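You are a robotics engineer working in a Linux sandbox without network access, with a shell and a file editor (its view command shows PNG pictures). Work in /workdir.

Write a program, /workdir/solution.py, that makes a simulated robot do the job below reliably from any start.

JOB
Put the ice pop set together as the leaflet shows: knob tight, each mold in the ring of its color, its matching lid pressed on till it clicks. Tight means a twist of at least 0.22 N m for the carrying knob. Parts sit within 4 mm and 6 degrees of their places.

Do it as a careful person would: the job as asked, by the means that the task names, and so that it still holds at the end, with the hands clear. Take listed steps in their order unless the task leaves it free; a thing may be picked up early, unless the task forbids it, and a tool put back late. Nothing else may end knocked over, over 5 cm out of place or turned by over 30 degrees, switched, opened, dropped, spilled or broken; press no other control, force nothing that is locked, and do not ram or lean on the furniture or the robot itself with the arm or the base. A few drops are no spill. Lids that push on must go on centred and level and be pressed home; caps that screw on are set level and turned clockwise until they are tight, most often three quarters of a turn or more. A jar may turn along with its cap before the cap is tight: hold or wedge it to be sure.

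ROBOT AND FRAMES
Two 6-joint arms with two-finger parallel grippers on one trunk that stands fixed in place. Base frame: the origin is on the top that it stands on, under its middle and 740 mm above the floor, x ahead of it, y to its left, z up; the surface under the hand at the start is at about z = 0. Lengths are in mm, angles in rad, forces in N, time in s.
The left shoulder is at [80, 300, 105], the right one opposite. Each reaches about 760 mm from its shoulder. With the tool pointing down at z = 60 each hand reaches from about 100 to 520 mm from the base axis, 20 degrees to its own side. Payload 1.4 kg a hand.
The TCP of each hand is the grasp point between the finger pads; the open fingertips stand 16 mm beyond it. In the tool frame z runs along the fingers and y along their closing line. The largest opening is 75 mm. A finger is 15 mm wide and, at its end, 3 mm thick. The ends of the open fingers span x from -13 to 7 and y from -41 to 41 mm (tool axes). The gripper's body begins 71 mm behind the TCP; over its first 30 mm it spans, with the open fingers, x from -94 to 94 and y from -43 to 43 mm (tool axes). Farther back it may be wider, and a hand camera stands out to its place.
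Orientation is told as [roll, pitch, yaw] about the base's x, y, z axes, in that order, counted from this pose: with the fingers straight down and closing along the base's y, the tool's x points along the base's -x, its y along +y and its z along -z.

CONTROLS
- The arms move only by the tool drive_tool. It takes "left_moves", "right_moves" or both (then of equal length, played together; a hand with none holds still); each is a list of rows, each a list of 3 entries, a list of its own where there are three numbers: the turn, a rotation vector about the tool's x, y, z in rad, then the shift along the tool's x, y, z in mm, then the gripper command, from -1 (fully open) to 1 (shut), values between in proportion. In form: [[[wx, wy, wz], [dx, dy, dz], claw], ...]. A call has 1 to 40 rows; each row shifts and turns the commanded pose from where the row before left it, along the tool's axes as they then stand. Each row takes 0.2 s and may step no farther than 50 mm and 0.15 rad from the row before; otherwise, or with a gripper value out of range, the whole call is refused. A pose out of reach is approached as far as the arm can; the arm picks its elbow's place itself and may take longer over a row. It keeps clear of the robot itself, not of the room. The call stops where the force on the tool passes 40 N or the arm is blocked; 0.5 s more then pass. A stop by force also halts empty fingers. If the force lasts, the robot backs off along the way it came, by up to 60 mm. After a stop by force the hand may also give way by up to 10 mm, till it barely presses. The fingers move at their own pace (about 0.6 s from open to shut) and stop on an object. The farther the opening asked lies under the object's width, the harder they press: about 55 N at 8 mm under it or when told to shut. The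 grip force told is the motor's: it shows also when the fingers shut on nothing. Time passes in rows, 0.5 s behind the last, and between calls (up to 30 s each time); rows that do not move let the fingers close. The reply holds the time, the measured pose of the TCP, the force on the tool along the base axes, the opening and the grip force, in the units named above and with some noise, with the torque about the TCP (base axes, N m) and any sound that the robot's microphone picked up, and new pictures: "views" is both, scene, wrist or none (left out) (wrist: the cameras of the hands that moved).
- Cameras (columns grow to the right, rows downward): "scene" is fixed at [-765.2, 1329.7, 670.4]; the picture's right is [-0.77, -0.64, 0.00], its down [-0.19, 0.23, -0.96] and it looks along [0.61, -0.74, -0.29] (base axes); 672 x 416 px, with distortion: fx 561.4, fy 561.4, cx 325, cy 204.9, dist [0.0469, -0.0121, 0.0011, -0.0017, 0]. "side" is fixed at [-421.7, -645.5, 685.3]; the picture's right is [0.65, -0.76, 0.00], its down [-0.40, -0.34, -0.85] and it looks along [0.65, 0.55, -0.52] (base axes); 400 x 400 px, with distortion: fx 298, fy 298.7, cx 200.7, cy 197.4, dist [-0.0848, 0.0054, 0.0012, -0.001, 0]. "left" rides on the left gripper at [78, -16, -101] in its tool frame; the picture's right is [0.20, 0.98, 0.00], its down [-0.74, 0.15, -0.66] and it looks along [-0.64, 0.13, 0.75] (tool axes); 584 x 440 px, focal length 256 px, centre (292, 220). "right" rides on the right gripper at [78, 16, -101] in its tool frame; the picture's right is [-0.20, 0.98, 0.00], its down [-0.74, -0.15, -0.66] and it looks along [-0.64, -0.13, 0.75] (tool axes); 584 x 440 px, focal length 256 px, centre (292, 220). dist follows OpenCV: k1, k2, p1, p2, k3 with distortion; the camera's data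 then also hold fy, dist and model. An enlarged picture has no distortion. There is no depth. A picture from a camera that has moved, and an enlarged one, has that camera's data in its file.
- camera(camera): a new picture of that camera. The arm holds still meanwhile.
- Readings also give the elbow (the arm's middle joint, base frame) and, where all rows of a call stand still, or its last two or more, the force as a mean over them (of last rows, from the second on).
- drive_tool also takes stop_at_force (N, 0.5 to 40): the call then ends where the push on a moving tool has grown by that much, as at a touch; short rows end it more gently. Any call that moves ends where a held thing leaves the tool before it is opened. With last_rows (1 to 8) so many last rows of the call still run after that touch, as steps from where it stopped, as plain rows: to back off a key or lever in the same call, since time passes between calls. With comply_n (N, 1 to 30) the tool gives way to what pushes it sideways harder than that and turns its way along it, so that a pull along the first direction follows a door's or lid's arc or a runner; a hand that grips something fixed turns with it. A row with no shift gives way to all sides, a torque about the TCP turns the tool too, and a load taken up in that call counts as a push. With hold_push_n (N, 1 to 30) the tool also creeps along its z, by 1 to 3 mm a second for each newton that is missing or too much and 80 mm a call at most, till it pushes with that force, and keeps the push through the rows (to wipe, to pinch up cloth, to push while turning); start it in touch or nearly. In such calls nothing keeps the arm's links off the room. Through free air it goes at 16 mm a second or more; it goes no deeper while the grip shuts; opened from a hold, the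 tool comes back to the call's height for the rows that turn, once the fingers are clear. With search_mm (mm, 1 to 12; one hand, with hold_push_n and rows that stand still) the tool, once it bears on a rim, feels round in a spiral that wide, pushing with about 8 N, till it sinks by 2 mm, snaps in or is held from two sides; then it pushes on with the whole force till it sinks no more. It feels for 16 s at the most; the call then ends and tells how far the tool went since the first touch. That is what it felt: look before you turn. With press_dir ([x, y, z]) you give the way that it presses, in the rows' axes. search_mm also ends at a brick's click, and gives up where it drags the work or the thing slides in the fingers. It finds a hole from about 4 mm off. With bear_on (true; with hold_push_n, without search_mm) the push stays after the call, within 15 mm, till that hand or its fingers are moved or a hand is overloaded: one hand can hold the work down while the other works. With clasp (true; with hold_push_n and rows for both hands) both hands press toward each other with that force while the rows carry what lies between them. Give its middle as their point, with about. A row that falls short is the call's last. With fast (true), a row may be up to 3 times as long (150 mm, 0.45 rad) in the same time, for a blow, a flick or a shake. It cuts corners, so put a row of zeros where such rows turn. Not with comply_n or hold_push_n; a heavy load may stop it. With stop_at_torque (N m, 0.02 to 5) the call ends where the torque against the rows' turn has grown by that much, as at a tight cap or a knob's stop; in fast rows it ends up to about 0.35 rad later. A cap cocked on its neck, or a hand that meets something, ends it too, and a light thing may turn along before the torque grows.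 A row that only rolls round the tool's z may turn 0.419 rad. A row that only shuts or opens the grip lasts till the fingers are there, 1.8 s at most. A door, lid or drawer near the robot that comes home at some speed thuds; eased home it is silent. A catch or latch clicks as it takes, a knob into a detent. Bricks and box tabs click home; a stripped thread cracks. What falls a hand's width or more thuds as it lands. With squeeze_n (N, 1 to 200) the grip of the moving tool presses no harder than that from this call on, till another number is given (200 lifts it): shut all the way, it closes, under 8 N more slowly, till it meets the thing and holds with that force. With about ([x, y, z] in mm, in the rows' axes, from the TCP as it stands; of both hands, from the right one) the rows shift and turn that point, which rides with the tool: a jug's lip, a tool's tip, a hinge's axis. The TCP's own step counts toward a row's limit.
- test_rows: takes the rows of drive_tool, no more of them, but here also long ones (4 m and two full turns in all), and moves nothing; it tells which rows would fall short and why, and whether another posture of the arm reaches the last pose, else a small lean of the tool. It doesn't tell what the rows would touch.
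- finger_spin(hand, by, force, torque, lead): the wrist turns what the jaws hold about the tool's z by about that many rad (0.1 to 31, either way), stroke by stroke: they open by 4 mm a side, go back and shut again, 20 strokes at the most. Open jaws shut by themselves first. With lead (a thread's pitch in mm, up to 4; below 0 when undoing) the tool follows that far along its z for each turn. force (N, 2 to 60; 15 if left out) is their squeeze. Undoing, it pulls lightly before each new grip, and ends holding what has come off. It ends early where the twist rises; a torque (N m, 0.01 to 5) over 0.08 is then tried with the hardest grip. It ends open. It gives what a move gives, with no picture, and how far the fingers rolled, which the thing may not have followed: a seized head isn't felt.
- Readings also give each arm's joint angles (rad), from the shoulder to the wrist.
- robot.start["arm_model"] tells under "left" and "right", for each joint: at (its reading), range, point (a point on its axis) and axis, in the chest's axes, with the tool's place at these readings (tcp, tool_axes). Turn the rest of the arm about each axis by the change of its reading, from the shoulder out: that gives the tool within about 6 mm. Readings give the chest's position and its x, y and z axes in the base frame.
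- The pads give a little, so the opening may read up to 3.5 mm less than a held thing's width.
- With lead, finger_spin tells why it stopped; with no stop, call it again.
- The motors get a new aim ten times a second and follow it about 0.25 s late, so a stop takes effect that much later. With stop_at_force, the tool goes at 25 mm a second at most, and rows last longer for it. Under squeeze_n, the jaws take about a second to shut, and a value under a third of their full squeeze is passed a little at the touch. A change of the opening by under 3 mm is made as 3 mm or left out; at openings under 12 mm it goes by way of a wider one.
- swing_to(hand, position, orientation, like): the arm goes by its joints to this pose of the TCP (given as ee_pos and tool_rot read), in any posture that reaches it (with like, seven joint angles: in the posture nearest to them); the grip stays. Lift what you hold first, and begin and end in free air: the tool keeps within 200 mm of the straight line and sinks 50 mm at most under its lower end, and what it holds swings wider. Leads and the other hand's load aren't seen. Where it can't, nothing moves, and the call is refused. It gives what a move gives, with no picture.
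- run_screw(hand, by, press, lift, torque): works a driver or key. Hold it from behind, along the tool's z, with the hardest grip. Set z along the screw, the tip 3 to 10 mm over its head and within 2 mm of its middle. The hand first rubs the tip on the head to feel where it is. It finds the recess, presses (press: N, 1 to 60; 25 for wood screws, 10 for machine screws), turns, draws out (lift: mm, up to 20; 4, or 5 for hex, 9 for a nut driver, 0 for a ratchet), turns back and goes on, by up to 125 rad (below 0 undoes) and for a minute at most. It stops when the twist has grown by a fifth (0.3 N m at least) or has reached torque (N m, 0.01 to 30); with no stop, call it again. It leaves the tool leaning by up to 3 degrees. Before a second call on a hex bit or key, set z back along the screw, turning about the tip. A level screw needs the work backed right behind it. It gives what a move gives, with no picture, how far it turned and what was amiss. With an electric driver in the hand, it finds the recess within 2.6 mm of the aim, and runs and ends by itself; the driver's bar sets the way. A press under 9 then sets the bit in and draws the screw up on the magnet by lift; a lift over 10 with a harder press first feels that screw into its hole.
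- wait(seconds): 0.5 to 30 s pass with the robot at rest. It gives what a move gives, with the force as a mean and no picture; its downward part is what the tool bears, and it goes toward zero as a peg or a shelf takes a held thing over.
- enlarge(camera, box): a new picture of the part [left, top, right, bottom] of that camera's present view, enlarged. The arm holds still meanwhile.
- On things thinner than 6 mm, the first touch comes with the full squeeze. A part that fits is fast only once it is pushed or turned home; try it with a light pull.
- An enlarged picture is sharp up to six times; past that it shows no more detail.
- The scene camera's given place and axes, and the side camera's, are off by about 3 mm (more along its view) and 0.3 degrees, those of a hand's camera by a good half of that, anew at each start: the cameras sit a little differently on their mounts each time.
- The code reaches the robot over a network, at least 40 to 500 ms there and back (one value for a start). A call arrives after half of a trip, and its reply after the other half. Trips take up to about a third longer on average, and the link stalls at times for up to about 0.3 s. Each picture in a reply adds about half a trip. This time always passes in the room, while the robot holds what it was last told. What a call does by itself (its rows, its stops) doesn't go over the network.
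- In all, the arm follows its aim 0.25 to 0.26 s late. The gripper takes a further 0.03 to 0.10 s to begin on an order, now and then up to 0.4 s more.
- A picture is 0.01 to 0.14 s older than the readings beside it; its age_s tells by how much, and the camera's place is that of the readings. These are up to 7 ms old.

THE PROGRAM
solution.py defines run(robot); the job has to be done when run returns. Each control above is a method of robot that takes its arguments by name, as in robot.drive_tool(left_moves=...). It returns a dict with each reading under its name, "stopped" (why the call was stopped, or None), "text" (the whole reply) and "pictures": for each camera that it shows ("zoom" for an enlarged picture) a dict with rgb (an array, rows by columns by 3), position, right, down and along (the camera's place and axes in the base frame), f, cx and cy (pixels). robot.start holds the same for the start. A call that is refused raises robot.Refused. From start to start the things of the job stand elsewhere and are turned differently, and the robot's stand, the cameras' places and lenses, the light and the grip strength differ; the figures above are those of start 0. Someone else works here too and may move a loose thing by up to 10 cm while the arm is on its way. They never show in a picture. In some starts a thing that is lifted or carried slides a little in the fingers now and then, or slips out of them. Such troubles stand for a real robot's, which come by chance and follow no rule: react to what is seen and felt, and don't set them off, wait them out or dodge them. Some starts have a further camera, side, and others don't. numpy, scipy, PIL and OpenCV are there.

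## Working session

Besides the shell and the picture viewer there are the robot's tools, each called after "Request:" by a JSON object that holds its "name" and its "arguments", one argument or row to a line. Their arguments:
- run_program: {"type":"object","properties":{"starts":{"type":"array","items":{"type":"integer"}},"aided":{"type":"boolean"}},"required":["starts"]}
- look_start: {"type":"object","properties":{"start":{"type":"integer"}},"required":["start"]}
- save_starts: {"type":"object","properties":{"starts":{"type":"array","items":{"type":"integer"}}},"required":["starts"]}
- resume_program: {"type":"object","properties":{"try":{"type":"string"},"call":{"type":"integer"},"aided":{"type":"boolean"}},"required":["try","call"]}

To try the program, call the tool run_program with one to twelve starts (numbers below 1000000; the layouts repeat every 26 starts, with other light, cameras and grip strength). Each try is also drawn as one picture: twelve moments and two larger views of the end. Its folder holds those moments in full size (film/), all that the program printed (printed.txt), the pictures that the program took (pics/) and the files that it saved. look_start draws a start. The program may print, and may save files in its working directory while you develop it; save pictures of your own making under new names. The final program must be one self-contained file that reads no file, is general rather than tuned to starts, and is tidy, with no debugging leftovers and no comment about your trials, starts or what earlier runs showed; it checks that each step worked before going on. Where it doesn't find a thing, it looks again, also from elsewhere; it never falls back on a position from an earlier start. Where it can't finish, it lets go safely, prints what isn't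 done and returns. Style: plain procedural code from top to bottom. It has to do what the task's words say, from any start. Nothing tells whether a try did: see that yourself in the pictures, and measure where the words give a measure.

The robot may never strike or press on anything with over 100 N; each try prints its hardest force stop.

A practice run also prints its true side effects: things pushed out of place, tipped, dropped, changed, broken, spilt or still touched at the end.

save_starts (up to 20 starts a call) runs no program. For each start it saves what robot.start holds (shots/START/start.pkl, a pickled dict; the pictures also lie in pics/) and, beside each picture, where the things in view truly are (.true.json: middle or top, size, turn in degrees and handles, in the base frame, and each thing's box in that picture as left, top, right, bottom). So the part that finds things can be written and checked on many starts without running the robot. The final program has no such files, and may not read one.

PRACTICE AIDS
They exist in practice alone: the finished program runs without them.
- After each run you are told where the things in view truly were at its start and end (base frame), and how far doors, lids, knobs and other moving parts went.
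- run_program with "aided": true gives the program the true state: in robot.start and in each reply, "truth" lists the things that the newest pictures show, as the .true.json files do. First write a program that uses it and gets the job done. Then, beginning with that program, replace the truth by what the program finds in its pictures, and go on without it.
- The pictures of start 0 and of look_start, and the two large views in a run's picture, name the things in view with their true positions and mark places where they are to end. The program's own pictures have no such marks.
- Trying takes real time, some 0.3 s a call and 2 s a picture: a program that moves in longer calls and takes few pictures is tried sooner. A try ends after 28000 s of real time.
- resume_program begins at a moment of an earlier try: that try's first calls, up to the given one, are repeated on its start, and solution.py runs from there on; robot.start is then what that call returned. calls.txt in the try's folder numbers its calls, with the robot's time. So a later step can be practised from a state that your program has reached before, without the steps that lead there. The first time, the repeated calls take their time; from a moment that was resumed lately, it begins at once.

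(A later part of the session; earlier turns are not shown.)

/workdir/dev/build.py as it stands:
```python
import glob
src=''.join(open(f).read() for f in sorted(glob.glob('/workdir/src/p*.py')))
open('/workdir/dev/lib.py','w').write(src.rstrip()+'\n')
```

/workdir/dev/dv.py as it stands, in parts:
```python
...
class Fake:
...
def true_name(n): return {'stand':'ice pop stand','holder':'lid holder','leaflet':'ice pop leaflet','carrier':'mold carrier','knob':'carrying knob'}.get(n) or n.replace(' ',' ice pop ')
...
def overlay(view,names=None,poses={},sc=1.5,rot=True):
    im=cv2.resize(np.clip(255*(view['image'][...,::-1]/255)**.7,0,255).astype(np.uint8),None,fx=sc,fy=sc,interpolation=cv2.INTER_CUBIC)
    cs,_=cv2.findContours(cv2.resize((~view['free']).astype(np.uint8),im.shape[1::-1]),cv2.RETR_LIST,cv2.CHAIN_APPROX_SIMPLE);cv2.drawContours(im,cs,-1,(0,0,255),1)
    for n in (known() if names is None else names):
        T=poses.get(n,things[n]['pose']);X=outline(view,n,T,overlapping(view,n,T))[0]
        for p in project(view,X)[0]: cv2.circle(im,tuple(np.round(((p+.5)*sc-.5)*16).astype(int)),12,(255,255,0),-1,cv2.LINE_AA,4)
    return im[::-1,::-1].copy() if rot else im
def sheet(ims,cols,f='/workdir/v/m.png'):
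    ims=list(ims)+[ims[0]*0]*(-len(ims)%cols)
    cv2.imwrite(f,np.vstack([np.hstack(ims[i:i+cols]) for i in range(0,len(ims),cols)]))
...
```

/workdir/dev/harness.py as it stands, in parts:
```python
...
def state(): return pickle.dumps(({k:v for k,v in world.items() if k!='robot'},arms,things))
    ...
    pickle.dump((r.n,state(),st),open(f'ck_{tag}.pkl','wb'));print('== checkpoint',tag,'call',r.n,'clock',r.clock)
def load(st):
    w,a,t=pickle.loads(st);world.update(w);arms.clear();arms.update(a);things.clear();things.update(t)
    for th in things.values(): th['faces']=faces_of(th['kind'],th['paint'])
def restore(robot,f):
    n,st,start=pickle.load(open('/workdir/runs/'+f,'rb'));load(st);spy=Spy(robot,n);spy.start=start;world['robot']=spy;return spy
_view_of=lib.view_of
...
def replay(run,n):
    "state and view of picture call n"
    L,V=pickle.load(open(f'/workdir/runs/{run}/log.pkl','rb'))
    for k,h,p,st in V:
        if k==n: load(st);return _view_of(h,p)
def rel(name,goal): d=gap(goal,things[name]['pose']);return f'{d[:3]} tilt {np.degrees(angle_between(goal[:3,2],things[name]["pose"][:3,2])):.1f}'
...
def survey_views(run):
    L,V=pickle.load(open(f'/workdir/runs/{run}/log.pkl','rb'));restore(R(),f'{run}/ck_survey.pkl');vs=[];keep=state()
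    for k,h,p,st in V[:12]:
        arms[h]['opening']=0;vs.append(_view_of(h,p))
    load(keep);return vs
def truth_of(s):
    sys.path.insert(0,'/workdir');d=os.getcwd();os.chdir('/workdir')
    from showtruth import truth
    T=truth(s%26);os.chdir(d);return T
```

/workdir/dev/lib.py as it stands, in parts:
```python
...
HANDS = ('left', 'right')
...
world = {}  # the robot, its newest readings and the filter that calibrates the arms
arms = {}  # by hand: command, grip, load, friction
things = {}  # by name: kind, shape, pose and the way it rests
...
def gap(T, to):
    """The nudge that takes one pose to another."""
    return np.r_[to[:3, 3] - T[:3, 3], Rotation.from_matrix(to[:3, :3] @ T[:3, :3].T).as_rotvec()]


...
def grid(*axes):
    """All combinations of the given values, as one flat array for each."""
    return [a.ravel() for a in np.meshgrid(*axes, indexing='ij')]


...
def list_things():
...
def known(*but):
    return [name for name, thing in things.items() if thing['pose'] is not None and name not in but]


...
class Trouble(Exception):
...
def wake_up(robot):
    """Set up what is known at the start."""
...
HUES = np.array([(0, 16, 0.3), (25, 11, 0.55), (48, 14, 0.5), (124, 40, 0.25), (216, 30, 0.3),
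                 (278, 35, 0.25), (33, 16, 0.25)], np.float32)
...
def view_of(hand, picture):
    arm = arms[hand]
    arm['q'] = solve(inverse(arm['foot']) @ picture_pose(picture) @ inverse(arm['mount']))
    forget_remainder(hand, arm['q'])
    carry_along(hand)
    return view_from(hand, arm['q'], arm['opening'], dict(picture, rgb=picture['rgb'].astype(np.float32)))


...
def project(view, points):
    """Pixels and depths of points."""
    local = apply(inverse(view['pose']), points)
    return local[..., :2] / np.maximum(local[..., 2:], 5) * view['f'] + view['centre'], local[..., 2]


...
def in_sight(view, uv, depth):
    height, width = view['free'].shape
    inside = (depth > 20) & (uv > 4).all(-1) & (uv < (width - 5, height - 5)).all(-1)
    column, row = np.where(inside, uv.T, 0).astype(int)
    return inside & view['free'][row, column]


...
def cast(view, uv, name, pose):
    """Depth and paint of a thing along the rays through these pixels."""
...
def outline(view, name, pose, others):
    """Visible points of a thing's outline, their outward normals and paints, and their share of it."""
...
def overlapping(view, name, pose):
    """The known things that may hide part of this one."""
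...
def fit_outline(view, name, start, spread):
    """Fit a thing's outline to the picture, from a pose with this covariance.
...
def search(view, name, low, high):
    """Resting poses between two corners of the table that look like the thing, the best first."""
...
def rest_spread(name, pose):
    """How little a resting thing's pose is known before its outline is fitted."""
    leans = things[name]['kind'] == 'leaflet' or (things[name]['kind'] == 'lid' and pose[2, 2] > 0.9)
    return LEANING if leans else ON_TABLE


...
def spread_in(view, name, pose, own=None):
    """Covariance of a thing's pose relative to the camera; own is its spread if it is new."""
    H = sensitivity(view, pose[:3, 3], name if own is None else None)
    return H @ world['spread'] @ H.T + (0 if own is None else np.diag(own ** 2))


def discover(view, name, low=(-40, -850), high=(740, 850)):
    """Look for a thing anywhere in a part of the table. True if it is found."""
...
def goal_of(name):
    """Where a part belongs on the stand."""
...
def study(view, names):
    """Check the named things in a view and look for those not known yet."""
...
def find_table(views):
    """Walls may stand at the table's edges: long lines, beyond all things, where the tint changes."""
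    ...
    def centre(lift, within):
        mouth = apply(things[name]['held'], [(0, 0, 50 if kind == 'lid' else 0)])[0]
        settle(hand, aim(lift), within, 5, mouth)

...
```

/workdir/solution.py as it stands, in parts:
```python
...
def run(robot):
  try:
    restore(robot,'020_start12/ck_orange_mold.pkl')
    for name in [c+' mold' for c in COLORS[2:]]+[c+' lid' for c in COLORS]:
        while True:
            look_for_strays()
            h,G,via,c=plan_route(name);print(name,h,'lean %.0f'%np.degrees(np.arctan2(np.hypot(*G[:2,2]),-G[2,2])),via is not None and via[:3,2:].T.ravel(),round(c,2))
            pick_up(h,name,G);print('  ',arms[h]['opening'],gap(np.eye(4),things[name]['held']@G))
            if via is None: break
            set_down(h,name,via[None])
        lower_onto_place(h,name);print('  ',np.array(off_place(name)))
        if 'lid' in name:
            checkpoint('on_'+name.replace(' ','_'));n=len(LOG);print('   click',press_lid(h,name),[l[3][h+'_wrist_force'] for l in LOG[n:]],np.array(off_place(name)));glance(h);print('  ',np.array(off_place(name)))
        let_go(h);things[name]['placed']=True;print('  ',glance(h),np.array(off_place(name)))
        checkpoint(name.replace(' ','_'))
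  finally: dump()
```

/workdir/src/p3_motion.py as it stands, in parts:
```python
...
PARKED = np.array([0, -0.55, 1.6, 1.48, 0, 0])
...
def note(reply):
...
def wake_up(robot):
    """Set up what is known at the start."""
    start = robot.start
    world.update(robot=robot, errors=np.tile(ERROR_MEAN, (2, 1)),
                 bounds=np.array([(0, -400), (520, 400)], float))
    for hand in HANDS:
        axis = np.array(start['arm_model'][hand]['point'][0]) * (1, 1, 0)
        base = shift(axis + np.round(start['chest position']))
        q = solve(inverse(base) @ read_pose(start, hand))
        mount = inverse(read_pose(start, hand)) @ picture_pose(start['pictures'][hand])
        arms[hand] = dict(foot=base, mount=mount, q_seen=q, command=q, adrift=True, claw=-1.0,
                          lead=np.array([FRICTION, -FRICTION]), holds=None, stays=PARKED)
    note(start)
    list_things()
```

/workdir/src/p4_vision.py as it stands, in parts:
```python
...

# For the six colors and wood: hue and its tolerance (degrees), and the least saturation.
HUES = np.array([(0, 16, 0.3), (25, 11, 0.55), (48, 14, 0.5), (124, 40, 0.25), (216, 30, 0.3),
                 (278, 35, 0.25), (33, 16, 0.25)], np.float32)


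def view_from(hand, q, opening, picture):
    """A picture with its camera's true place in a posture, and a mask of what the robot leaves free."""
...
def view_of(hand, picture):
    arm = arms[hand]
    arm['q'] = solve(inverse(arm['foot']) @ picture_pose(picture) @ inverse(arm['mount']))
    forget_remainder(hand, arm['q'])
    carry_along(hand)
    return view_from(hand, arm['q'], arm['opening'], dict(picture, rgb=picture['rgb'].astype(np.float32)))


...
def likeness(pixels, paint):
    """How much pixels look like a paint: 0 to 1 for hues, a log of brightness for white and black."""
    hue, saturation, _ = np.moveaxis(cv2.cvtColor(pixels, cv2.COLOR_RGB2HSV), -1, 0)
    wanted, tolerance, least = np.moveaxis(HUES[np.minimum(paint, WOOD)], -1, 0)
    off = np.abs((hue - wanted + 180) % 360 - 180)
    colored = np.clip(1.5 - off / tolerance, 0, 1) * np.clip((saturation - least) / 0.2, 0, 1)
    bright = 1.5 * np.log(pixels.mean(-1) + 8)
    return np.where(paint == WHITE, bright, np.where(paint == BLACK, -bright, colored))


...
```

View /workdir/v/m.png

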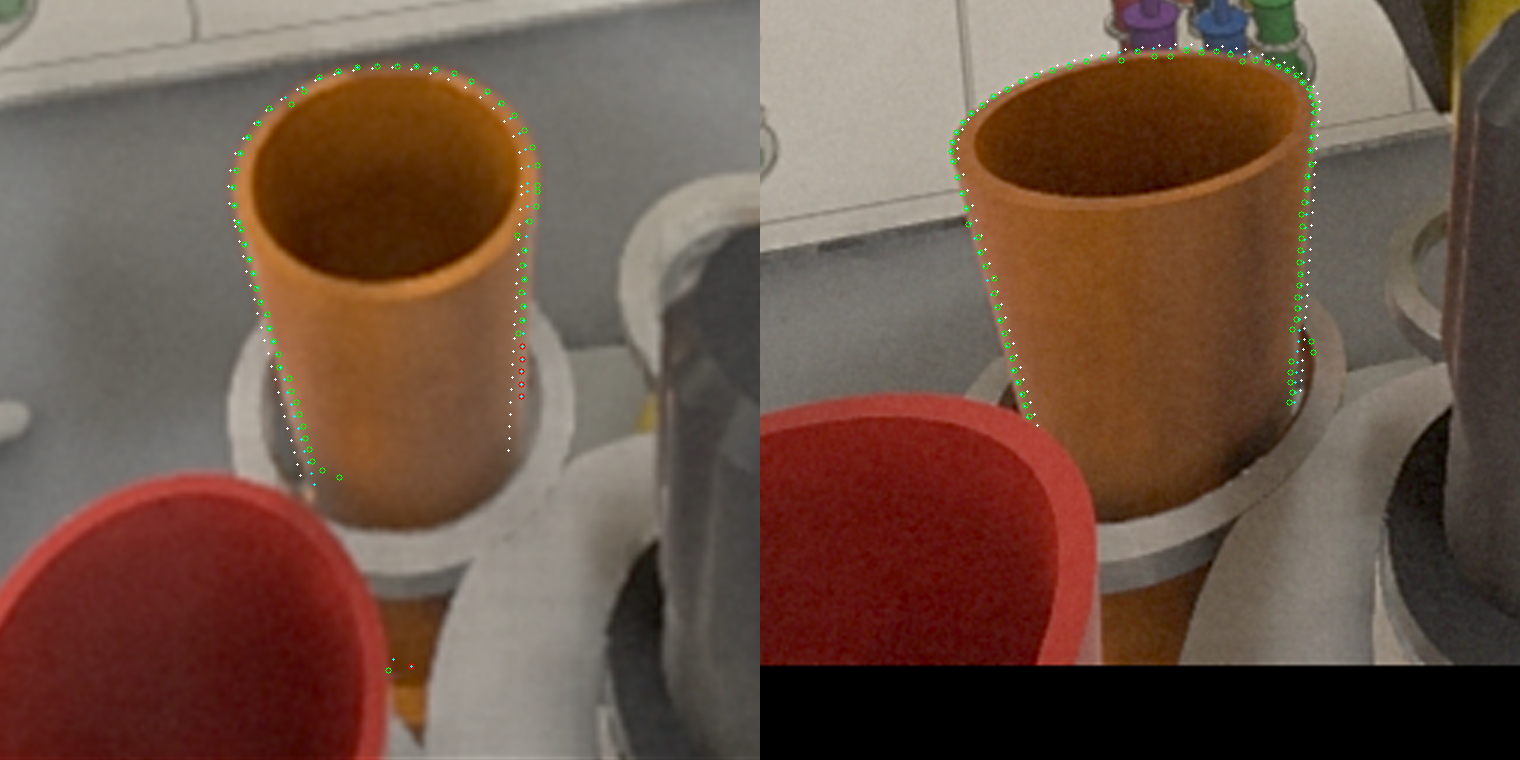

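```bash
cd /workdir && cat > dev/t20.py <<'E'
from harness import *
np.set_printoptions(precision=2,suppress=True,linewidth=250)
for n,name in((323,'orange mold'),(338,'orange mold'),(335,'yellow mold')):
    v=replay('020_start12',n);T=goal_of(name) if 'orange' in name else things[name]['pose']
    X,N,pa,_=outline(v,name,T,overlapping(v,name,T));uv=project(v,X)[0]
    al=np.arange(-6,7,1.)
    px=cv2.remap(v['image'],(uv[:,None]+al[:,None]*N[:,None]).astype(np.float32),None,1);hsv=cv2.cvtColor(px,cv2.COLOR_RGB2HSV)
    for k in range(0,len(uv),9): print(n,k,'S',hsv[k,:,1],'H',hsv[k,:,0].astype(int))
for s in (0,3,5,9,22):
    vs=survey_views(f'013_start{s}');out=[]
    for v in vs:
        uv=np.column_stack(grid(np.arange(10,570,6.),np.arange(10,430,6.)));hit,_=cast(v,uv,'holder',things['holder']['pose']);m=np.isfinite(hit)&v['free'][uv[:,1].astype(int),uv[:,0].astype(int)]
        hsv=cv2.cvtColor(v['image'],cv2.COLOR_RGB2HSV)[uv[:,1].astype(int),uv[:,0].astype(int)]
        if m.sum()>100: out.append((np.percentile(hsv[m,1],[20,50,80]),np.percentile(hsv[m,0],[20,50,80]).astype(int),np.percentile(hsv[~m,1],[20,50,80])))
    print(s,out[0],out[-1])
E
python dev/t20.py
```

```text
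323 0 S [0.97 1.   0.98 0.84 0.72 0.6  0.43 0.22 0.11 0.07 0.05 0.07 0.1 ] H [23 23 23 23 22 21 19 20 35 51 60 62 40]
323 9 S [1.   0.98 0.95 0.97 1.   0.99 0.87 0.82 0.77 0.65 0.51 0.33 0.17] H [24 25 25 25 25 26 26 25 25 23 23 24 34]
323 18 S [0.97 0.96 0.96 0.97 0.94 0.84 0.74 0.61 0.43 0.23 0.13 0.1  0.1 ] H [25 26 26 26 25 24 23 21 20 24 29 35 38]
323 27 S [0.55 0.56 0.56 0.55 0.53 0.52 0.51 0.48 0.4  0.32 0.25 0.21 0.17] H [22 21 20 22 22 23 23 24 25 26 28 29 32]
323 36 S [0.64 0.65 0.64 0.64 0.63 0.62 0.6  0.54 0.45 0.34 0.23 0.17 0.14] H [22 23 23 22 23 22 22 22 21 23 27 33 37]
323 45 S [0.98 0.97 0.98 0.99 1.   0.97 0.83 0.81 0.76 0.61 0.48 0.28 0.14] H [24 25 25 24 23 26 26 25 24 23 23 25 38]
323 54 S [0.71 0.69 0.65 0.58 0.53 0.48 0.32 0.19 0.15 0.14 0.14 0.14 0.13] H [21 20 19 18 19 20 23 25 29 31 32 35 37]
323 63 S [0.8  0.81 0.78 0.67 0.53 0.38 0.2  0.12 0.1  0.1  0.09 0.09 0.1 ] H [25 25 24 22 21 21 26 37 44 45 49 45 43]
338 0 S [0.96 0.97 1.   1.   0.84 0.68 0.57 0.36 0.22 0.18 0.18 0.18 0.18] H [22 22 20 20 21 20 20 21 28 33 36 34 37]
338 9 S [0.77 0.79 0.78 0.78 0.75 0.71 0.47 0.25 0.18 0.16 0.16 0.17 0.17] H [21 22 21 22 21 21 21 24 33 36 36 36 35]
338 18 S [0.95 0.95 0.95 0.96 0.89 0.78 0.72 0.66 0.56 0.5  0.54 0.56 0.52] H [ 24  24  24  23  23  21  22  26  40  74  98 108 108]
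338 27 S [0.96 0.96 0.96 0.97 0.99 0.85 0.67 0.57 0.43 0.25 0.19 0.18 0.18] H [ 22  23  23  22  22  22  21  19  15   3 353 351 346]
338 36 S [0.69 0.69 0.65 0.58 0.56 0.54 0.48 0.34 0.26 0.34 0.44 0.34 0.28] H [20 21 22 23 24 26 28 29 29 27 26 27 29]
338 45 S [0.72 0.69 0.65 0.64 0.64 0.62 0.58 0.49 0.4  0.34 0.32 0.3  0.32] H [21 20 21 23 24 24 24 25 27 30 32 31 32]
338 54 S [0.76 0.78 0.8  0.79 0.75 0.73 0.66 0.56 0.44 0.32 0.22 0.2  0.21] H [24 24 23 23 23 24 23 23 25 30 33 38 37]
338 63 S [0.73 0.69 0.68 0.65 0.58 0.49 0.55 0.59 0.43 0.34 0.3  0.27 0.28] H [20 20 19 18 18 19 19 23 29 33 33 33 34]
338 72 S [0.74 0.72 0.7  0.68 0.62 0.52 0.41 0.27 0.15 0.11 0.12 0.14 0.13] H [19 19 19 19 18 17 17 19 29 35 39 46 35]
335 0 S [0.8  0.81 0.79 0.76 0.71 0.64 0.49 0.36 0.27 0.27 0.29 0.26 0.25] H [42 42 41 39 39 39 36 36 41 42 38 35 39]
335 9 S [0.98 0.97 0.98 0.97 0.95 0.91 0.62 0.36 0.24 0.2  0.24 0.3  0.33] H [36 37 37 37 40 40 34 27 21 16 18 20 22]
335 18 S [0.89 0.89 0.87 0.84 0.87 0.89 0.61 0.29 0.19 0.17 0.18 0.18 0.17] H [45 44 44 44 44 43 42 42 39 40 40 39 40]
335 27 S [0.8  0.81 0.79 0.79 0.71 0.65 0.52 0.35 0.19 0.12 0.1  0.12 0.12] H [44 44 43 42 41 41 40 40 37 33 38 30 38]
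335 36 S [0.81 0.81 0.81 0.8  0.76 0.67 0.51 0.34 0.18 0.12 0.12 0.12 0.11] H [44 43 44 44 43 43 43 41 38 33 36 31 37]
335 45 S [0.83 0.82 0.79 0.75 0.73 0.64 0.52 0.44 0.35 0.25 0.23 0.23 0.23] H [42 41 40 39 38 37 36 36 39 36 38 40 35]
335 54 S [0.86 0.85 0.84 0.8  0.77 0.69 0.57 0.47 0.35 0.21 0.17 0.17 0.15] H [42 42 42 42 42 41 40 39 41 42 35 33 38]
335 63 S [0.88 0.86 0.83 0.8  0.76 0.67 0.53 0.37 0.27 0.22 0.22 0.22 0.23] H [42 42 42 42 41 39 38 38 37 35 36 34 33]
335 72 S [0.85 0.82 0.8  0.78 0.74 0.63 0.48 0.32 0.23 0.19 0.2  0.21 0.21] H [42 42 41 41 42 40 37 38 39 37 37 35 36]
0 (array([0.43, 0.45, 0.48]), array([34, 36, 37]), array([0.02, 0.05, 0.16])) (array([0.42, 0.45, 0.5 ]), array([34, 36, 37]), array([0.02, 0.06, 0.15]))
3 (array([0.53, 0.56, 0.6 ]), array([30, 31, 32]), array([0.12, 0.24, 0.3 ])) (array([0.5 , 0.53, 0.56]), array([31, 32, 33]), array([0.04, 0.11, 0.21]))
5 (array([0.51, 0.53, 0.55]), array([34, 35, 35]), array([0.07, 0.15, 0.23])) (array([0.55, 0.58, 0.61]), array([32, 32, 33]), array([0.13, 0.23, 0.41]))
9 (array([0.5 , 0.53, 0.56]), array([35, 36, 37]), array([0.08, 0.14, 0.26])) (array([0.46, 0.51, 0.55]), array([35, 36, 37]), array([0.07, 0.15, 0.25]))
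22 (array([0.39, 0.42, 0.46]), array([37, 38, 40]), array([0.06, 0.08, 0.14])) (array([0.42, 0.47, 0.59]), array([31, 32, 34]), array([0.02, 0.07, 0.17]))
```

```bash
cd /workdir && cat > dev/t21.py <<'E'
from harness import *
for s in range(26):
    st=pickle.load(open(f'/workdir/shots/{s}/start.pkl','rb'));wake_up(Fake(st));out=[]
    for h in HANDS:
        v=view_of(h,st['pictures'][h]);im=v['image'];m=cv2.erode((~v['free']).astype(np.uint8),np.ones((21,21)))>0
        m[:250]=0
        g=im[m].mean(0);hsv=cv2.cvtColor(im,cv2.COLOR_RGB2HSV);t=im[v['free']&(hsv[...,1]<.35)];t=np.median(t/t.mean(1,keepdims=True),0)
        out.append(f'{g/g.mean()} {g.mean():.0f} rest {t} {np.median(im[v["free"]]):.0f}')
    print(s,' | '.join(out))
E
python dev/t21.py
```

```text
0 [1.03 1.   0.97] 50 rest [1.01 1.01 0.99] 109 | [1.03 1.01 0.96] 46 rest [nan nan nan] 93
1 [1.14 1.01 0.85] 41 rest [1.11 1.01 0.88] 97 | [1.06 1.02 0.92] 40 rest [nan nan nan] 83
2 [1.09 1.01 0.9 ] 48 rest [1.08 1.02 0.91] 90 | [1.09 1.01 0.9 ] 53 rest [1.06 1.02 0.93] 85
3 [1.1  0.99 0.9 ] 55 rest [1.08 1.   0.93] 112 | [1.08 1.   0.92] 36 rest [nan nan nan] 78
4 [1.11 1.02 0.86] 52 rest [1.08 1.02 0.9 ] 94 | [1.09 1.03 0.88] 40 rest [nan nan nan] 80
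5 [1.07 1.02 0.91] 42 rest [1.03 1.02 0.95] 97 | [1.11 1.01 0.88] 38 rest [nan nan nan] 75
6 [1.09 1.01 0.9 ] 51 rest [1.06 1.02 0.93] 96 | [1.04 1.02 0.94] 48 rest [1.02 1.02 0.96] 91
7 [1.08 1.01 0.91] 64 rest [1.06 1.01 0.93] 121 | [1.1  1.01 0.89] 39 rest [1.07 1.01 0.92] 76
8 [1.08 0.99 0.92] 43 rest [1.05 1.   0.95] 89 | [1.05 1.01 0.93] 41 rest [nan nan nan] 79
9 [1.09 1.03 0.89] 57 rest [1.04 1.03 0.93] 121 | [1.07 1.04 0.89] 38 rest [nan nan nan] 82
10 [1.04 1.   0.95] 56 rest [1.02 1.01 0.98] 100 | [1.03 1.01 0.96] 40 rest [nan nan nan] 82
11 [1.08 1.01 0.91] 38 rest [nan nan nan] 77 | [1.07 1.02 0.91] 40 rest [nan nan nan] 87
12 [1.09 1.01 0.9 ] 58 rest [1.07 1.01 0.92] 108 | [1.05 1.02 0.94] 44 rest [1.02 1.02 0.97] 90
13 [1.07 1.   0.94] 49 rest [nan nan nan] 100 | [1.05 1.01 0.94] 39 rest [1.02 1.01 0.97] 74
14 [1.08 1.01 0.9 ] 47 rest [1.07 1.02 0.91] 90 | [1.08 1.03 0.89] 32 rest [nan nan nan] 79
15 [1.09 1.01 0.9 ] 50 rest [nan nan nan] 99 | [1.11 1.02 0.88] 40 rest [1.06 1.02 0.92] 81
16 [1.07 1.03 0.9 ] 33 rest [nan nan nan] 67 | [1.06 1.01 0.93] 24 rest [1.03 1.01 0.96] 45
17 [1.13 1.   0.87] 44 rest [1.1  1.01 0.9 ] 88 | [1.13 1.01 0.86] 28 rest [1.09 1.01 0.9 ] 64
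18 [1.1  1.03 0.86] 47 rest [1.06 1.04 0.9 ] 83 | [1.02 1.04 0.94] 38 rest [1.   1.03 0.97] 78
19 [1.11 1.01 0.88] 60 rest [1.07 1.02 0.92] 132 | [1.09 1.01 0.9 ] 52 rest [1.04 1.01 0.95] 110
20 [1.14 0.99 0.86] 42 rest [1.11 1.   0.9 ] 88 | [1.11 1.01 0.87] 36 rest [1.08 1.01 0.91] 74
21 [1.13 1.03 0.84] 54 rest [nan nan nan] 109 | [1.1  1.03 0.88] 47 rest [1.06 1.03 0.91] 91
22 [0.99 1.02 0.99] 59 rest [0.97 1.02 1.01] 119 | [1.04 1.01 0.95] 29 rest [1.02 1.01 0.97] 63
23 [1.11 0.99 0.9 ] 58 rest [1.07 1.   0.93] 132 | [1.05 1.02 0.93] 44 rest [nan nan nan] 88
24 [1.11 1.02 0.87] 51 rest [1.07 1.03 0.91] 85 | [1.03 1.04 0.93] 36 rest [1.02 1.03 0.95] 78
25 [1.11 1.01 0.88] 46 rest [1.08 1.02 0.9 ] 95 | [1.09 1.   0.91] 45 rest [nan nan nan] 90/workdir/dev/t21.py:7: RuntimeWarning: invalid value encountered in divide
  g=im[m].mean(0);hsv=cv2.cvtColor(im,cv2.COLOR_RGB2HSV);t=im[v['free']&(hsv[...,1]<.35)];t=np.median(t/t.mean(1,keepdims=True),0)
```

```bash
cd /workdir && cat > dev/t22.py <<'E'
from harness import *
import glob
np.set_printoptions(precision=2,suppress=True,linewidth=250)
def gains(st):
    wake_up(Fake(st));G={}
    for h in HANDS:
        v=view_of(h,st['pictures'][h]);im=v['image'];m=cv2.erode((~v['free']).astype(np.uint8),np.ones((21,21)))>0
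        m[:250]=0;g=im[m].mean(0);G[h]=g.mean()/g
    return G
acc={}
for run in sorted(glob.glob('/workdir/runs/013_*')):
    run=run.split('/')[-1];st=pickle.load(open(f'/workdir/runs/{run}/ck_survey.pkl','rb'))[2];G=gains(st)
    vs=survey_views(run);per={}
    for v in vs:
        uv=np.column_stack(grid(np.arange(10,570,3.),np.arange(10,430,3.)));ij=(uv[:,1].astype(int),uv[:,0].astype(int))
        hits={n:cast(v,uv,n,things[n]['pose']) for n in known()};D=np.array([h[0] for h in hits.values()]);P=np.array([h[1] for h in hits.values()])
        paint=np.where(np.isfinite(D.min(0))&v['free'][ij],P[D.argmin(0),np.arange(len(uv))],-1+0*uv[:,0]).reshape(187,140);paint[~v['free'][ij].reshape(187,140)]=-2
        hsv=cv2.cvtColor((v['image']*G[v['hand']]).astype(np.float32),cv2.COLOR_RGB2HSV)[ij].reshape(187,140,3)
        for p in range(-1,9):
            m=cv2.erode((paint==p).astype(np.uint8),np.ones((3,3)))>0
            per.setdefault(p,[]).append(hsv[m])
    for p in per:
        x=np.vstack(per[p])
        if len(x)>20:
            h0=HUES[min(p,6),0];acc.setdefault(p,[]).append(np.r_[np.percentile((x[:,0]-h0+180)%360-180+h0,[5,50,95]),np.percentile(x[:,1],[5,25,50,95])])
for p in acc: a=np.array(acc[p]);print(p,'min',a.min(0),'max',a.max(0))
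E
python dev/t22.py
```

```text
-1 min [-145.7    33.59  209.76    0.02    0.05    0.07    0.19] max [-144.26   44.96  211.64    0.03    0.08    0.11    0.34]
0 min [-0.96  1.84  3.74  0.56  0.72  0.76  0.92] max [1.17 3.19 5.1  0.75 0.8  0.91 1.  ]
1 min [12.48 24.23 26.85  0.69  0.81  0.85  0.96] max [23.7  26.22 28.08  0.8   0.85  0.89  1.  ]
2 min [39.08 46.51 50.26  0.61  0.78  0.83  0.92] max [48.23 50.51 52.66  0.78  0.86  0.98  1.  ]
3 min [114.55 125.01 129.07   0.41   0.52   0.59   0.68] max [123.38 129.56 134.63   0.55   0.61   0.64   0.94]
4 min [209.15 218.98 221.49   0.07   0.11   0.14   0.75] max [218.6  220.53 227.24   0.7    0.74   0.76   1.  ]
5 min [260.83 265.34 270.6    0.45   0.54   0.57   0.65] max [266.86 274.34 282.8    0.54   0.59   0.7    0.95]
6 min [32.1  35.46 37.37  0.36  0.39  0.41  0.49] max [34.5  38.26 41.61  0.41  0.43  0.46  0.54]
7 min [-145.28  -66.67  165.02    0.      0.01    0.02    0.38] max [-77.98 189.21 210.75   0.02   0.04   0.06   0.5 ]
8 min [-145.34 -118.64  179.94    0.01    0.02    0.04    0.12] max [-54.92  49.89 211.64   0.05   0.1    0.14   0.26]
```

```bash
cd /workdir && python - <<'E'
p='src/p4_vision.py';s=open(p).read()
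s=s.replace("""# For the six colors and wood: hue and its tolerance (degrees), and the least saturation.
HUES = np.array([(0, 16, 0.3), (25, 11, 0.55), (48, 14, 0.5), (124, 40, 0.25), (216, 30, 0.3),
                 (278, 35, 0.25), (33, 16, 0.25)], np.float32)
""","""# For the six colors and wood: hue and its tolerance (degrees), the least and the full saturation.
HUES = np.array([(0, 15, 0.25, 0.55), (24, 10, 0.3, 0.62), (50, 12, 0.3, 0.62), (127, 40, 0.18, 0.42),
                 (220, 26, 0.25, 0.52), (272, 28, 0.18, 0.42), (36, 14, 0.21, 0.37)], np.float32)
""")
s=s.replace("""    wanted, tolerance, least = np.moveaxis""","""    wanted, tolerance, least, full = np.moveaxis""")
s=s.replace("np.clip((saturation - least) / 0.2, 0, 1)","np.clip((saturation - least) / (full - least), 0, 1)")
s=s.replace("""    return view_from(hand, arm['q'], arm['opening'], dict(picture, rgb=picture['rgb'].astype(np.float32)))
""","""    balanced = picture['rgb'].astype(np.float32) * arm['gains']
    return view_from(hand, arm['q'], arm['opening'], dict(picture, rgb=balanced))


def balance_white(hand, picture):
    \"\"\"The gripper is gray, so its color in a picture tells the cast of light and camera.\"\"\"
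    view = view_of(hand, picture)
    gripper = cv2.erode((~view['free']).astype(np.uint8), np.ones((21, 21))) > 0
    gripper[:int(view['centre'][1]) + 30] = False
    gray = view['image'][gripper].mean(0)
    arms[hand]['gains'] *= gray.mean() / gray
""")
open(p,'w').write(s)
p='src/p3_motion.py';s=open(p).read()
s=s.replace("""holds=None, stays=PARKED)
    note(start)
    list_things()
""","""holds=None, stays=PARKED,
                          gains=np.ones(3, np.float32))
    note(start)
    list_things()
    for hand in HANDS:
        balance_white(hand, start['pictures'][hand])
""")
open(p,'w').write(s)
p='dev/harness.py';s=open(p).read()
s=s.replace("""def load(st):
    w,a,t=pickle.loads(st);""","""GAINS={}
def gains_for(start):
    keep=state() if arms else None;r=world.get('robot');wake_up(Fake(start));GAINS.update({h:arms[h]['gains'] for h in HANDS});world['robot']=r
    if keep: load(keep)
def load(st):
    w,a,t=pickle.loads(st)
    for h in a: a[h].setdefault('gains',GAINS.get(h))
    """)
s=s.replace("""open('/workdir/runs/'+f,'rb'));load(st)""","""open('/workdir/runs/'+f,'rb'));arms.clear();gains_for(start);VIEWS.clear();load(st)""")
s=s.replace("""    for k,h,p,st in V:
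        if k==n:""","""    if not GAINS:
        import glob;gains_for(pickle.load(open(glob.glob(f'/workdir/runs/*_{run.split("_")[1]}/ck_*.pkl')[0],'rb'))[2])
    for k,h,p,st in V:
        if k==n:""")
open(p,'w').write(s)
E
cat > dev/t23.py <<'E'
"offline surveys against truth"
from harness import *
import glob
from multiprocessing import Pool
def one(run):
    s=int(run.split('start')[1]);L,V=pickle.load(open(f'/workdir/runs/{run}/log.pkl','rb'));st=pickle.load(open(f'/workdir/runs/{run}/ck_survey.pkl','rb'))[2]
    wake_up(Fake(st));views=[]
    for k,h,p,_ in [v for v in V if v[0]>0][:12]:
        arms[h]['opening']=0;views.append(view_of(h,p))
    for view in views: study(view, ['stand', 'holder'])
    for view in views: study(view, list(things))
    doubtful = [name for name, thing in things.items() if thing['votes'] < 3]
    for view in views: study(view, doubtful)
    find_table(views);T=truth_of(s);E=[];odd=[]
    for n in things:
        t=T.get(true_name(n))
        if things[n]['pose'] is None: odd.append((n,'missing'));continue
        if t is None or n=='leaflet': continue
        e=centre(n)-t['centre'];E.append(e)
    m=np.median(E,0)
    for n in known('leaflet'):
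        t=T.get(true_name(n))
        if t and (np.abs(centre(n)-t['centre']-m).max()>5 or things[n]['votes']<2): odd.append((n,(centre(n)-t['centre']-m).round(0).tolist(),things[n]['votes']))
    return f"{s} bias {m} scatter {np.median(np.abs(E-m),0)} votes {sum(t['votes'] for t in things.values())} {world['bounds'].ravel()} {odd}"
if __name__=='__main__':
    with Pool(2) as p:
        for r in p.imap(one,[r.split('/')[-1] for r in sorted(glob.glob('/workdir/runs/013_*'))]): print(r)
E
python dev/build.py; export OMP_NUM_THREADS=1; time python dev/t23.py; python dev/rp.py 020_start12 323 335 338
```

```text
0 bias [-1.26 -1.57 -0.17] scatter [2.26 1.22 0.5 ] votes 109 [   0. -680.  750.  535.] [('orange mold', [-6.0, -2.0, -1.0], 6)]
1 bias [ 9.61 -0.63 -0.19] scatter [2.12 2.03 0.32] votes 87 [   0.   -575.    747.94  635.  ] [('knob', 'missing'), ('orange mold', [6.0, -0.0, -0.0], 3), ('green mold', [7.0, 4.0, -1.0], 6)]
10 bias [-7.43  1.77 -0.1 ] scatter [0.63 0.22 0.23] votes 92 [   0.   -775.    752.09  435.  ] []
11 bias [-0.05 -0.13 -0.22] scatter [0.8  0.67 0.37] votes 84 [   0. -475.  750.  735.] []
2 bias [-6.   -4.56 -0.11] scatter [1.61 0.7  0.28] votes 95 [   0. -780.  740.  430.] [('knob', 'missing'), ('purple mold', [-6.0, -1.0, -1.0], 3)]
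22 bias [-1.47  2.77 -0.04] scatter [0.35 0.24 0.31] votes 93 [   0. -375.  745.  835.] []
23 bias [-1.06  0.11 -0.22] scatter [0.6  0.84 0.47] votes 91 [   0. -380.  745.  830.] []
3 bias [-3.21  1.08 -0.15] scatter [2.57 0.92 0.31] votes 78 [   0.   -825.    708.61  385.  ] [('blue mold', [3.0, 33.0, -31.0], 1)]
4 bias [ 1.42  0.53 -0.13] scatter [0.27 0.35 0.35] votes 97 [   0. -775.  750.  435.] []
5 bias [-9.86 -0.55 -0.24] scatter [0.36 0.52 0.24] votes 98 [   0.   -780.    756.42  435.  ] []
6 bias [-0.67 -0.2  -0.07] scatter [0.72 0.86 0.29] votes 92 [   0.   -775.    758.65  435.  ] []
9 bias [ 1.71 -1.67 -0.31] scatter [0.3  0.25 0.41] votes 95 [   0. -480.  750.  735.] []
[291, 297, 299, 306, 311, 313, 316, 319, 323, 327, 333, 335, 338]
323 right None ['carrier: g0.96 s0.27 n86 o0 d[-0.1 -0.3  0.1]', 'knob: g1.04 s0.75 n59 o0 d[ 0.1 -0.  -0.2]', 'red mold: g0.89 s0.34 n25 o1 d[ 0.2 -0.3  0.3]', 'orange mold: g0.93 s0.64 n62 o2 d[-0.3  0.1  2.8]', 'purple lid: g0.80 s1.00 n81 o4 d[-1.3  1.  -0.2]']
   stand [346.33 -69.67   0.12] 91.4 tilt 0.03 {'carrier': ([-0.1, -0.2, 0.0], 0.1), 'knob': ([0.3, -0.3, -0.7], 0.5), 'red mold': ([-1.5, -0.3, 0.8], 0.2), 'orange mold': ([0.5, -0.1, 2.1], 2.0)}
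335 left yellow mold ['yellow mold: g0.95 s0.52 n69 o1 d[ 0.2 -0.   0.4]', 'carrier: g0.95 s0.17 n55 o1 d[-1.1 -1.8  0.3]', 'knob: g0.97 s0.53 n46 o0 d[-0.2 -0.1  0. ]', 'orange mold: g0.87 s0.59 n59 o2 d[-0.2 -0.5  2.9]']
   stand [345.31 -71.09   0.09] 91.4 tilt 0.03 {'carrier': ([-0.1, -0.2, -0.0], 0.1), 'knob': ([0.3, -0.3, -0.7], 0.5), 'red mold': ([-1.5, -0.3, 0.8], 0.2), 'orange mold': ([0.3, -0.3, 2.1], 1.5), 'yellow mold': ([-0.5, 2.7, 65.3], 0.3)}
338 left yellow mold ['yellow mold: g0.65 s0.16 n15 o0 d[-0.  -0.1  0.2]', 'yellow mold: g0.67 s0.17 n16 o0 d[-2.   1.5  0.6]', 'yellow mold: g0.14 s0.16 n3 o0 d[ 2.2 -3.4  0. ]', 'yellow mold: g0.44 s0.23 n14 o1 d[ 8.4 -7.2 -0.3]', 'yellow mold: g0.48 s0.17 n11 o1 d[-6.8  8.  -2.5]', 'yellow mold: g0.42 s0.25 n14 o1 d[-2.2 -1.9  0.4]', 'carrier: g0.95 s0.26 n84 o1 d[0.5 0.5 0.4]', 'knob: g1.02 s0.73 n95 o1 d[0.  0.1 0.3]', 'red mold: g1.00 s0.15 n21 o2 d[ 0.1 -0.5  0. ]', 'orange mold: g0.76 s0.54 n58 o2 d[ 0.3  0.2 -1.2]']
   stand [345.77 -70.45   0.1 ] 91.7 tilt 0.02 {'carrier': ([-0.1, -0.2, -0.0], 0.1), 'knob': ([0.3, -0.2, -0.7], 0.6), 'red mold': ([-1.5, -0.3, 0.8], 0.2), 'orange mold': ([0.5, -2.1, 0.7], 1.2), 'yellow mold': ([-0.8, -3.5, 15.5], 0.3)}
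real	0m56.201s
user	1m47.890s
sys	0m0.460s
```

```bash
cd /workdir && cat > dev/t24.py <<'E'
"why is a thing not discovered: t24 run name"
from harness import *
run,name=sys.argv[1],sys.argv[2].replace('_',' ');s=int(run.split('start')[1]);vs=survey_views(run);t=truth_of(s)[true_name(name)];print(t['centre'],t['tilt'])
things[name]['pose']=None;ims=[]
for i,v in enumerate(vs):
    uv,d=project(v,np.array([t['centre']],float))
    if not in_sight(v,uv,d)[0]: continue
    out=[];best={}
    for pose in search(v,name,(-40,-850),(740,850)):
        f=fit_outline(v,name,pose,spread_in(v,name,pose,rest_spread(name,pose)))
        if np.linalg.norm(centre(name,f['pose'])-t['centre'])<50: best={name:f['pose']}
        out.append(f"{centre(name,f['pose']).round()} g{f['good']:.2f} s{f['shown']:.2f} n{f['count']} o{f['odd']:.0f}")
    print(i,out);ims.append(overlay(v,list(best),best,sc=1))
sheet(ims,min(3,len(ims)))
E
python dev/t24.py 013_start1 knob
```

```text
[350.0, -431.0, 16.0] 94
4 ['[689. 215.  15.] g0.26 s0.87 n5 o3', '[709. 195.  16.] g0.00 s0.00 n0 o0', '[628. 210.  30.] g0.07 s0.53 n1 o0', '[ 359. -413.   16.] g0.35 s1.00 n6 o0', '[665. 210.  30.] g0.06 s0.58 n1 o0']
7 ['[ 754. -240.   16.] g0.44 s0.64 n6 o0', '[ 363. -428.   16.] g0.26 s1.00 n10 o0', '[ 727. -236.   16.] g0.59 s0.58 n8 o1', '[ 709. -236.   30.] g0.35 s0.58 n5 o0', '[ 732. -238.   30.] g0.57 s0.60 n9 o0']
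8 ['[ 759. -212.   16.] g0.00 s0.00 n0 o0', '[ 729. -217.   16.] g0.00 s0.00 n0 o0', '[ 658. -221.   30.] g0.24 s0.63 n4 o0', '[ 367. -431.   15.] g1.10 s1.00 n47 o0', '[ 695. -228.   30.] g0.24 s0.67 n4 o0']
```

View /workdir/v/m.png

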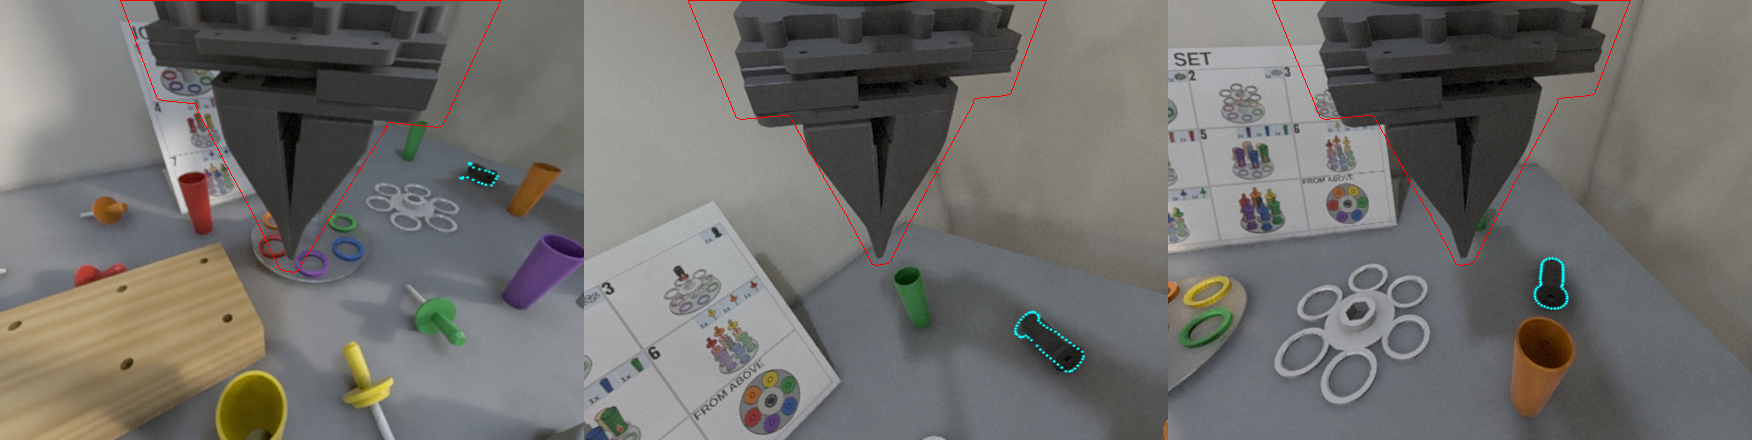

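```bash
cd /workdir && cat > dev/t25.py <<'E'
from harness import *
A=np.array([t['centre'] for s in range(26) for n,t in truth_of(s).items() if 'leaflet' not in n]);print(A.min(0),A.max(0))
A=np.array([t['centre'] for s in range(26) for n,t in truth_of(s).items() if 'leaflet' in n]);print(A.min(0),A.max(0))
vs=survey_views('013_start1');things['knob']['pose']=None;print(discover(vs[8],'knob'),centre('knob'),things['knob']['pose'][:3,2]);ims=[]
for i in (4,7):
    v=vs[i];T=things['knob']['pose'];f=fit_outline(v,'knob',T,spread_in(v,'knob',T));print(i,{k:f[k] for k in('good','shown','count','odd')},gap(T,f['pose']));ims+=[overlay(v,['knob']),overlay(v,['knob'],{'knob':f['pose']})]
sheet(ims,2)
E
python dev/t25.py
```

```text
[  24. -674.    9.] [635. 698.  56.]
[ 599. -217.  133.] [ 641. -163.  133.]
True [ 366.69 -430.63   15.74] [ 0.89 -0.46 -0.07]
4 {'good': np.float64(1.0666666666666667), 'shown': 1.0, 'count': np.int64(20), 'odd': np.float64(0.06698103397190204)} [-0.16 -0.12 -0.25  0.    0.   -0.  ]
7 {'good': np.float64(1.0617283950617284), 'shown': 1.0, 'count': np.int64(43), 'odd': np.float64(0.29798989327483383)} [-0.15 -0.35 -0.04  0.    0.    0.  ]
```

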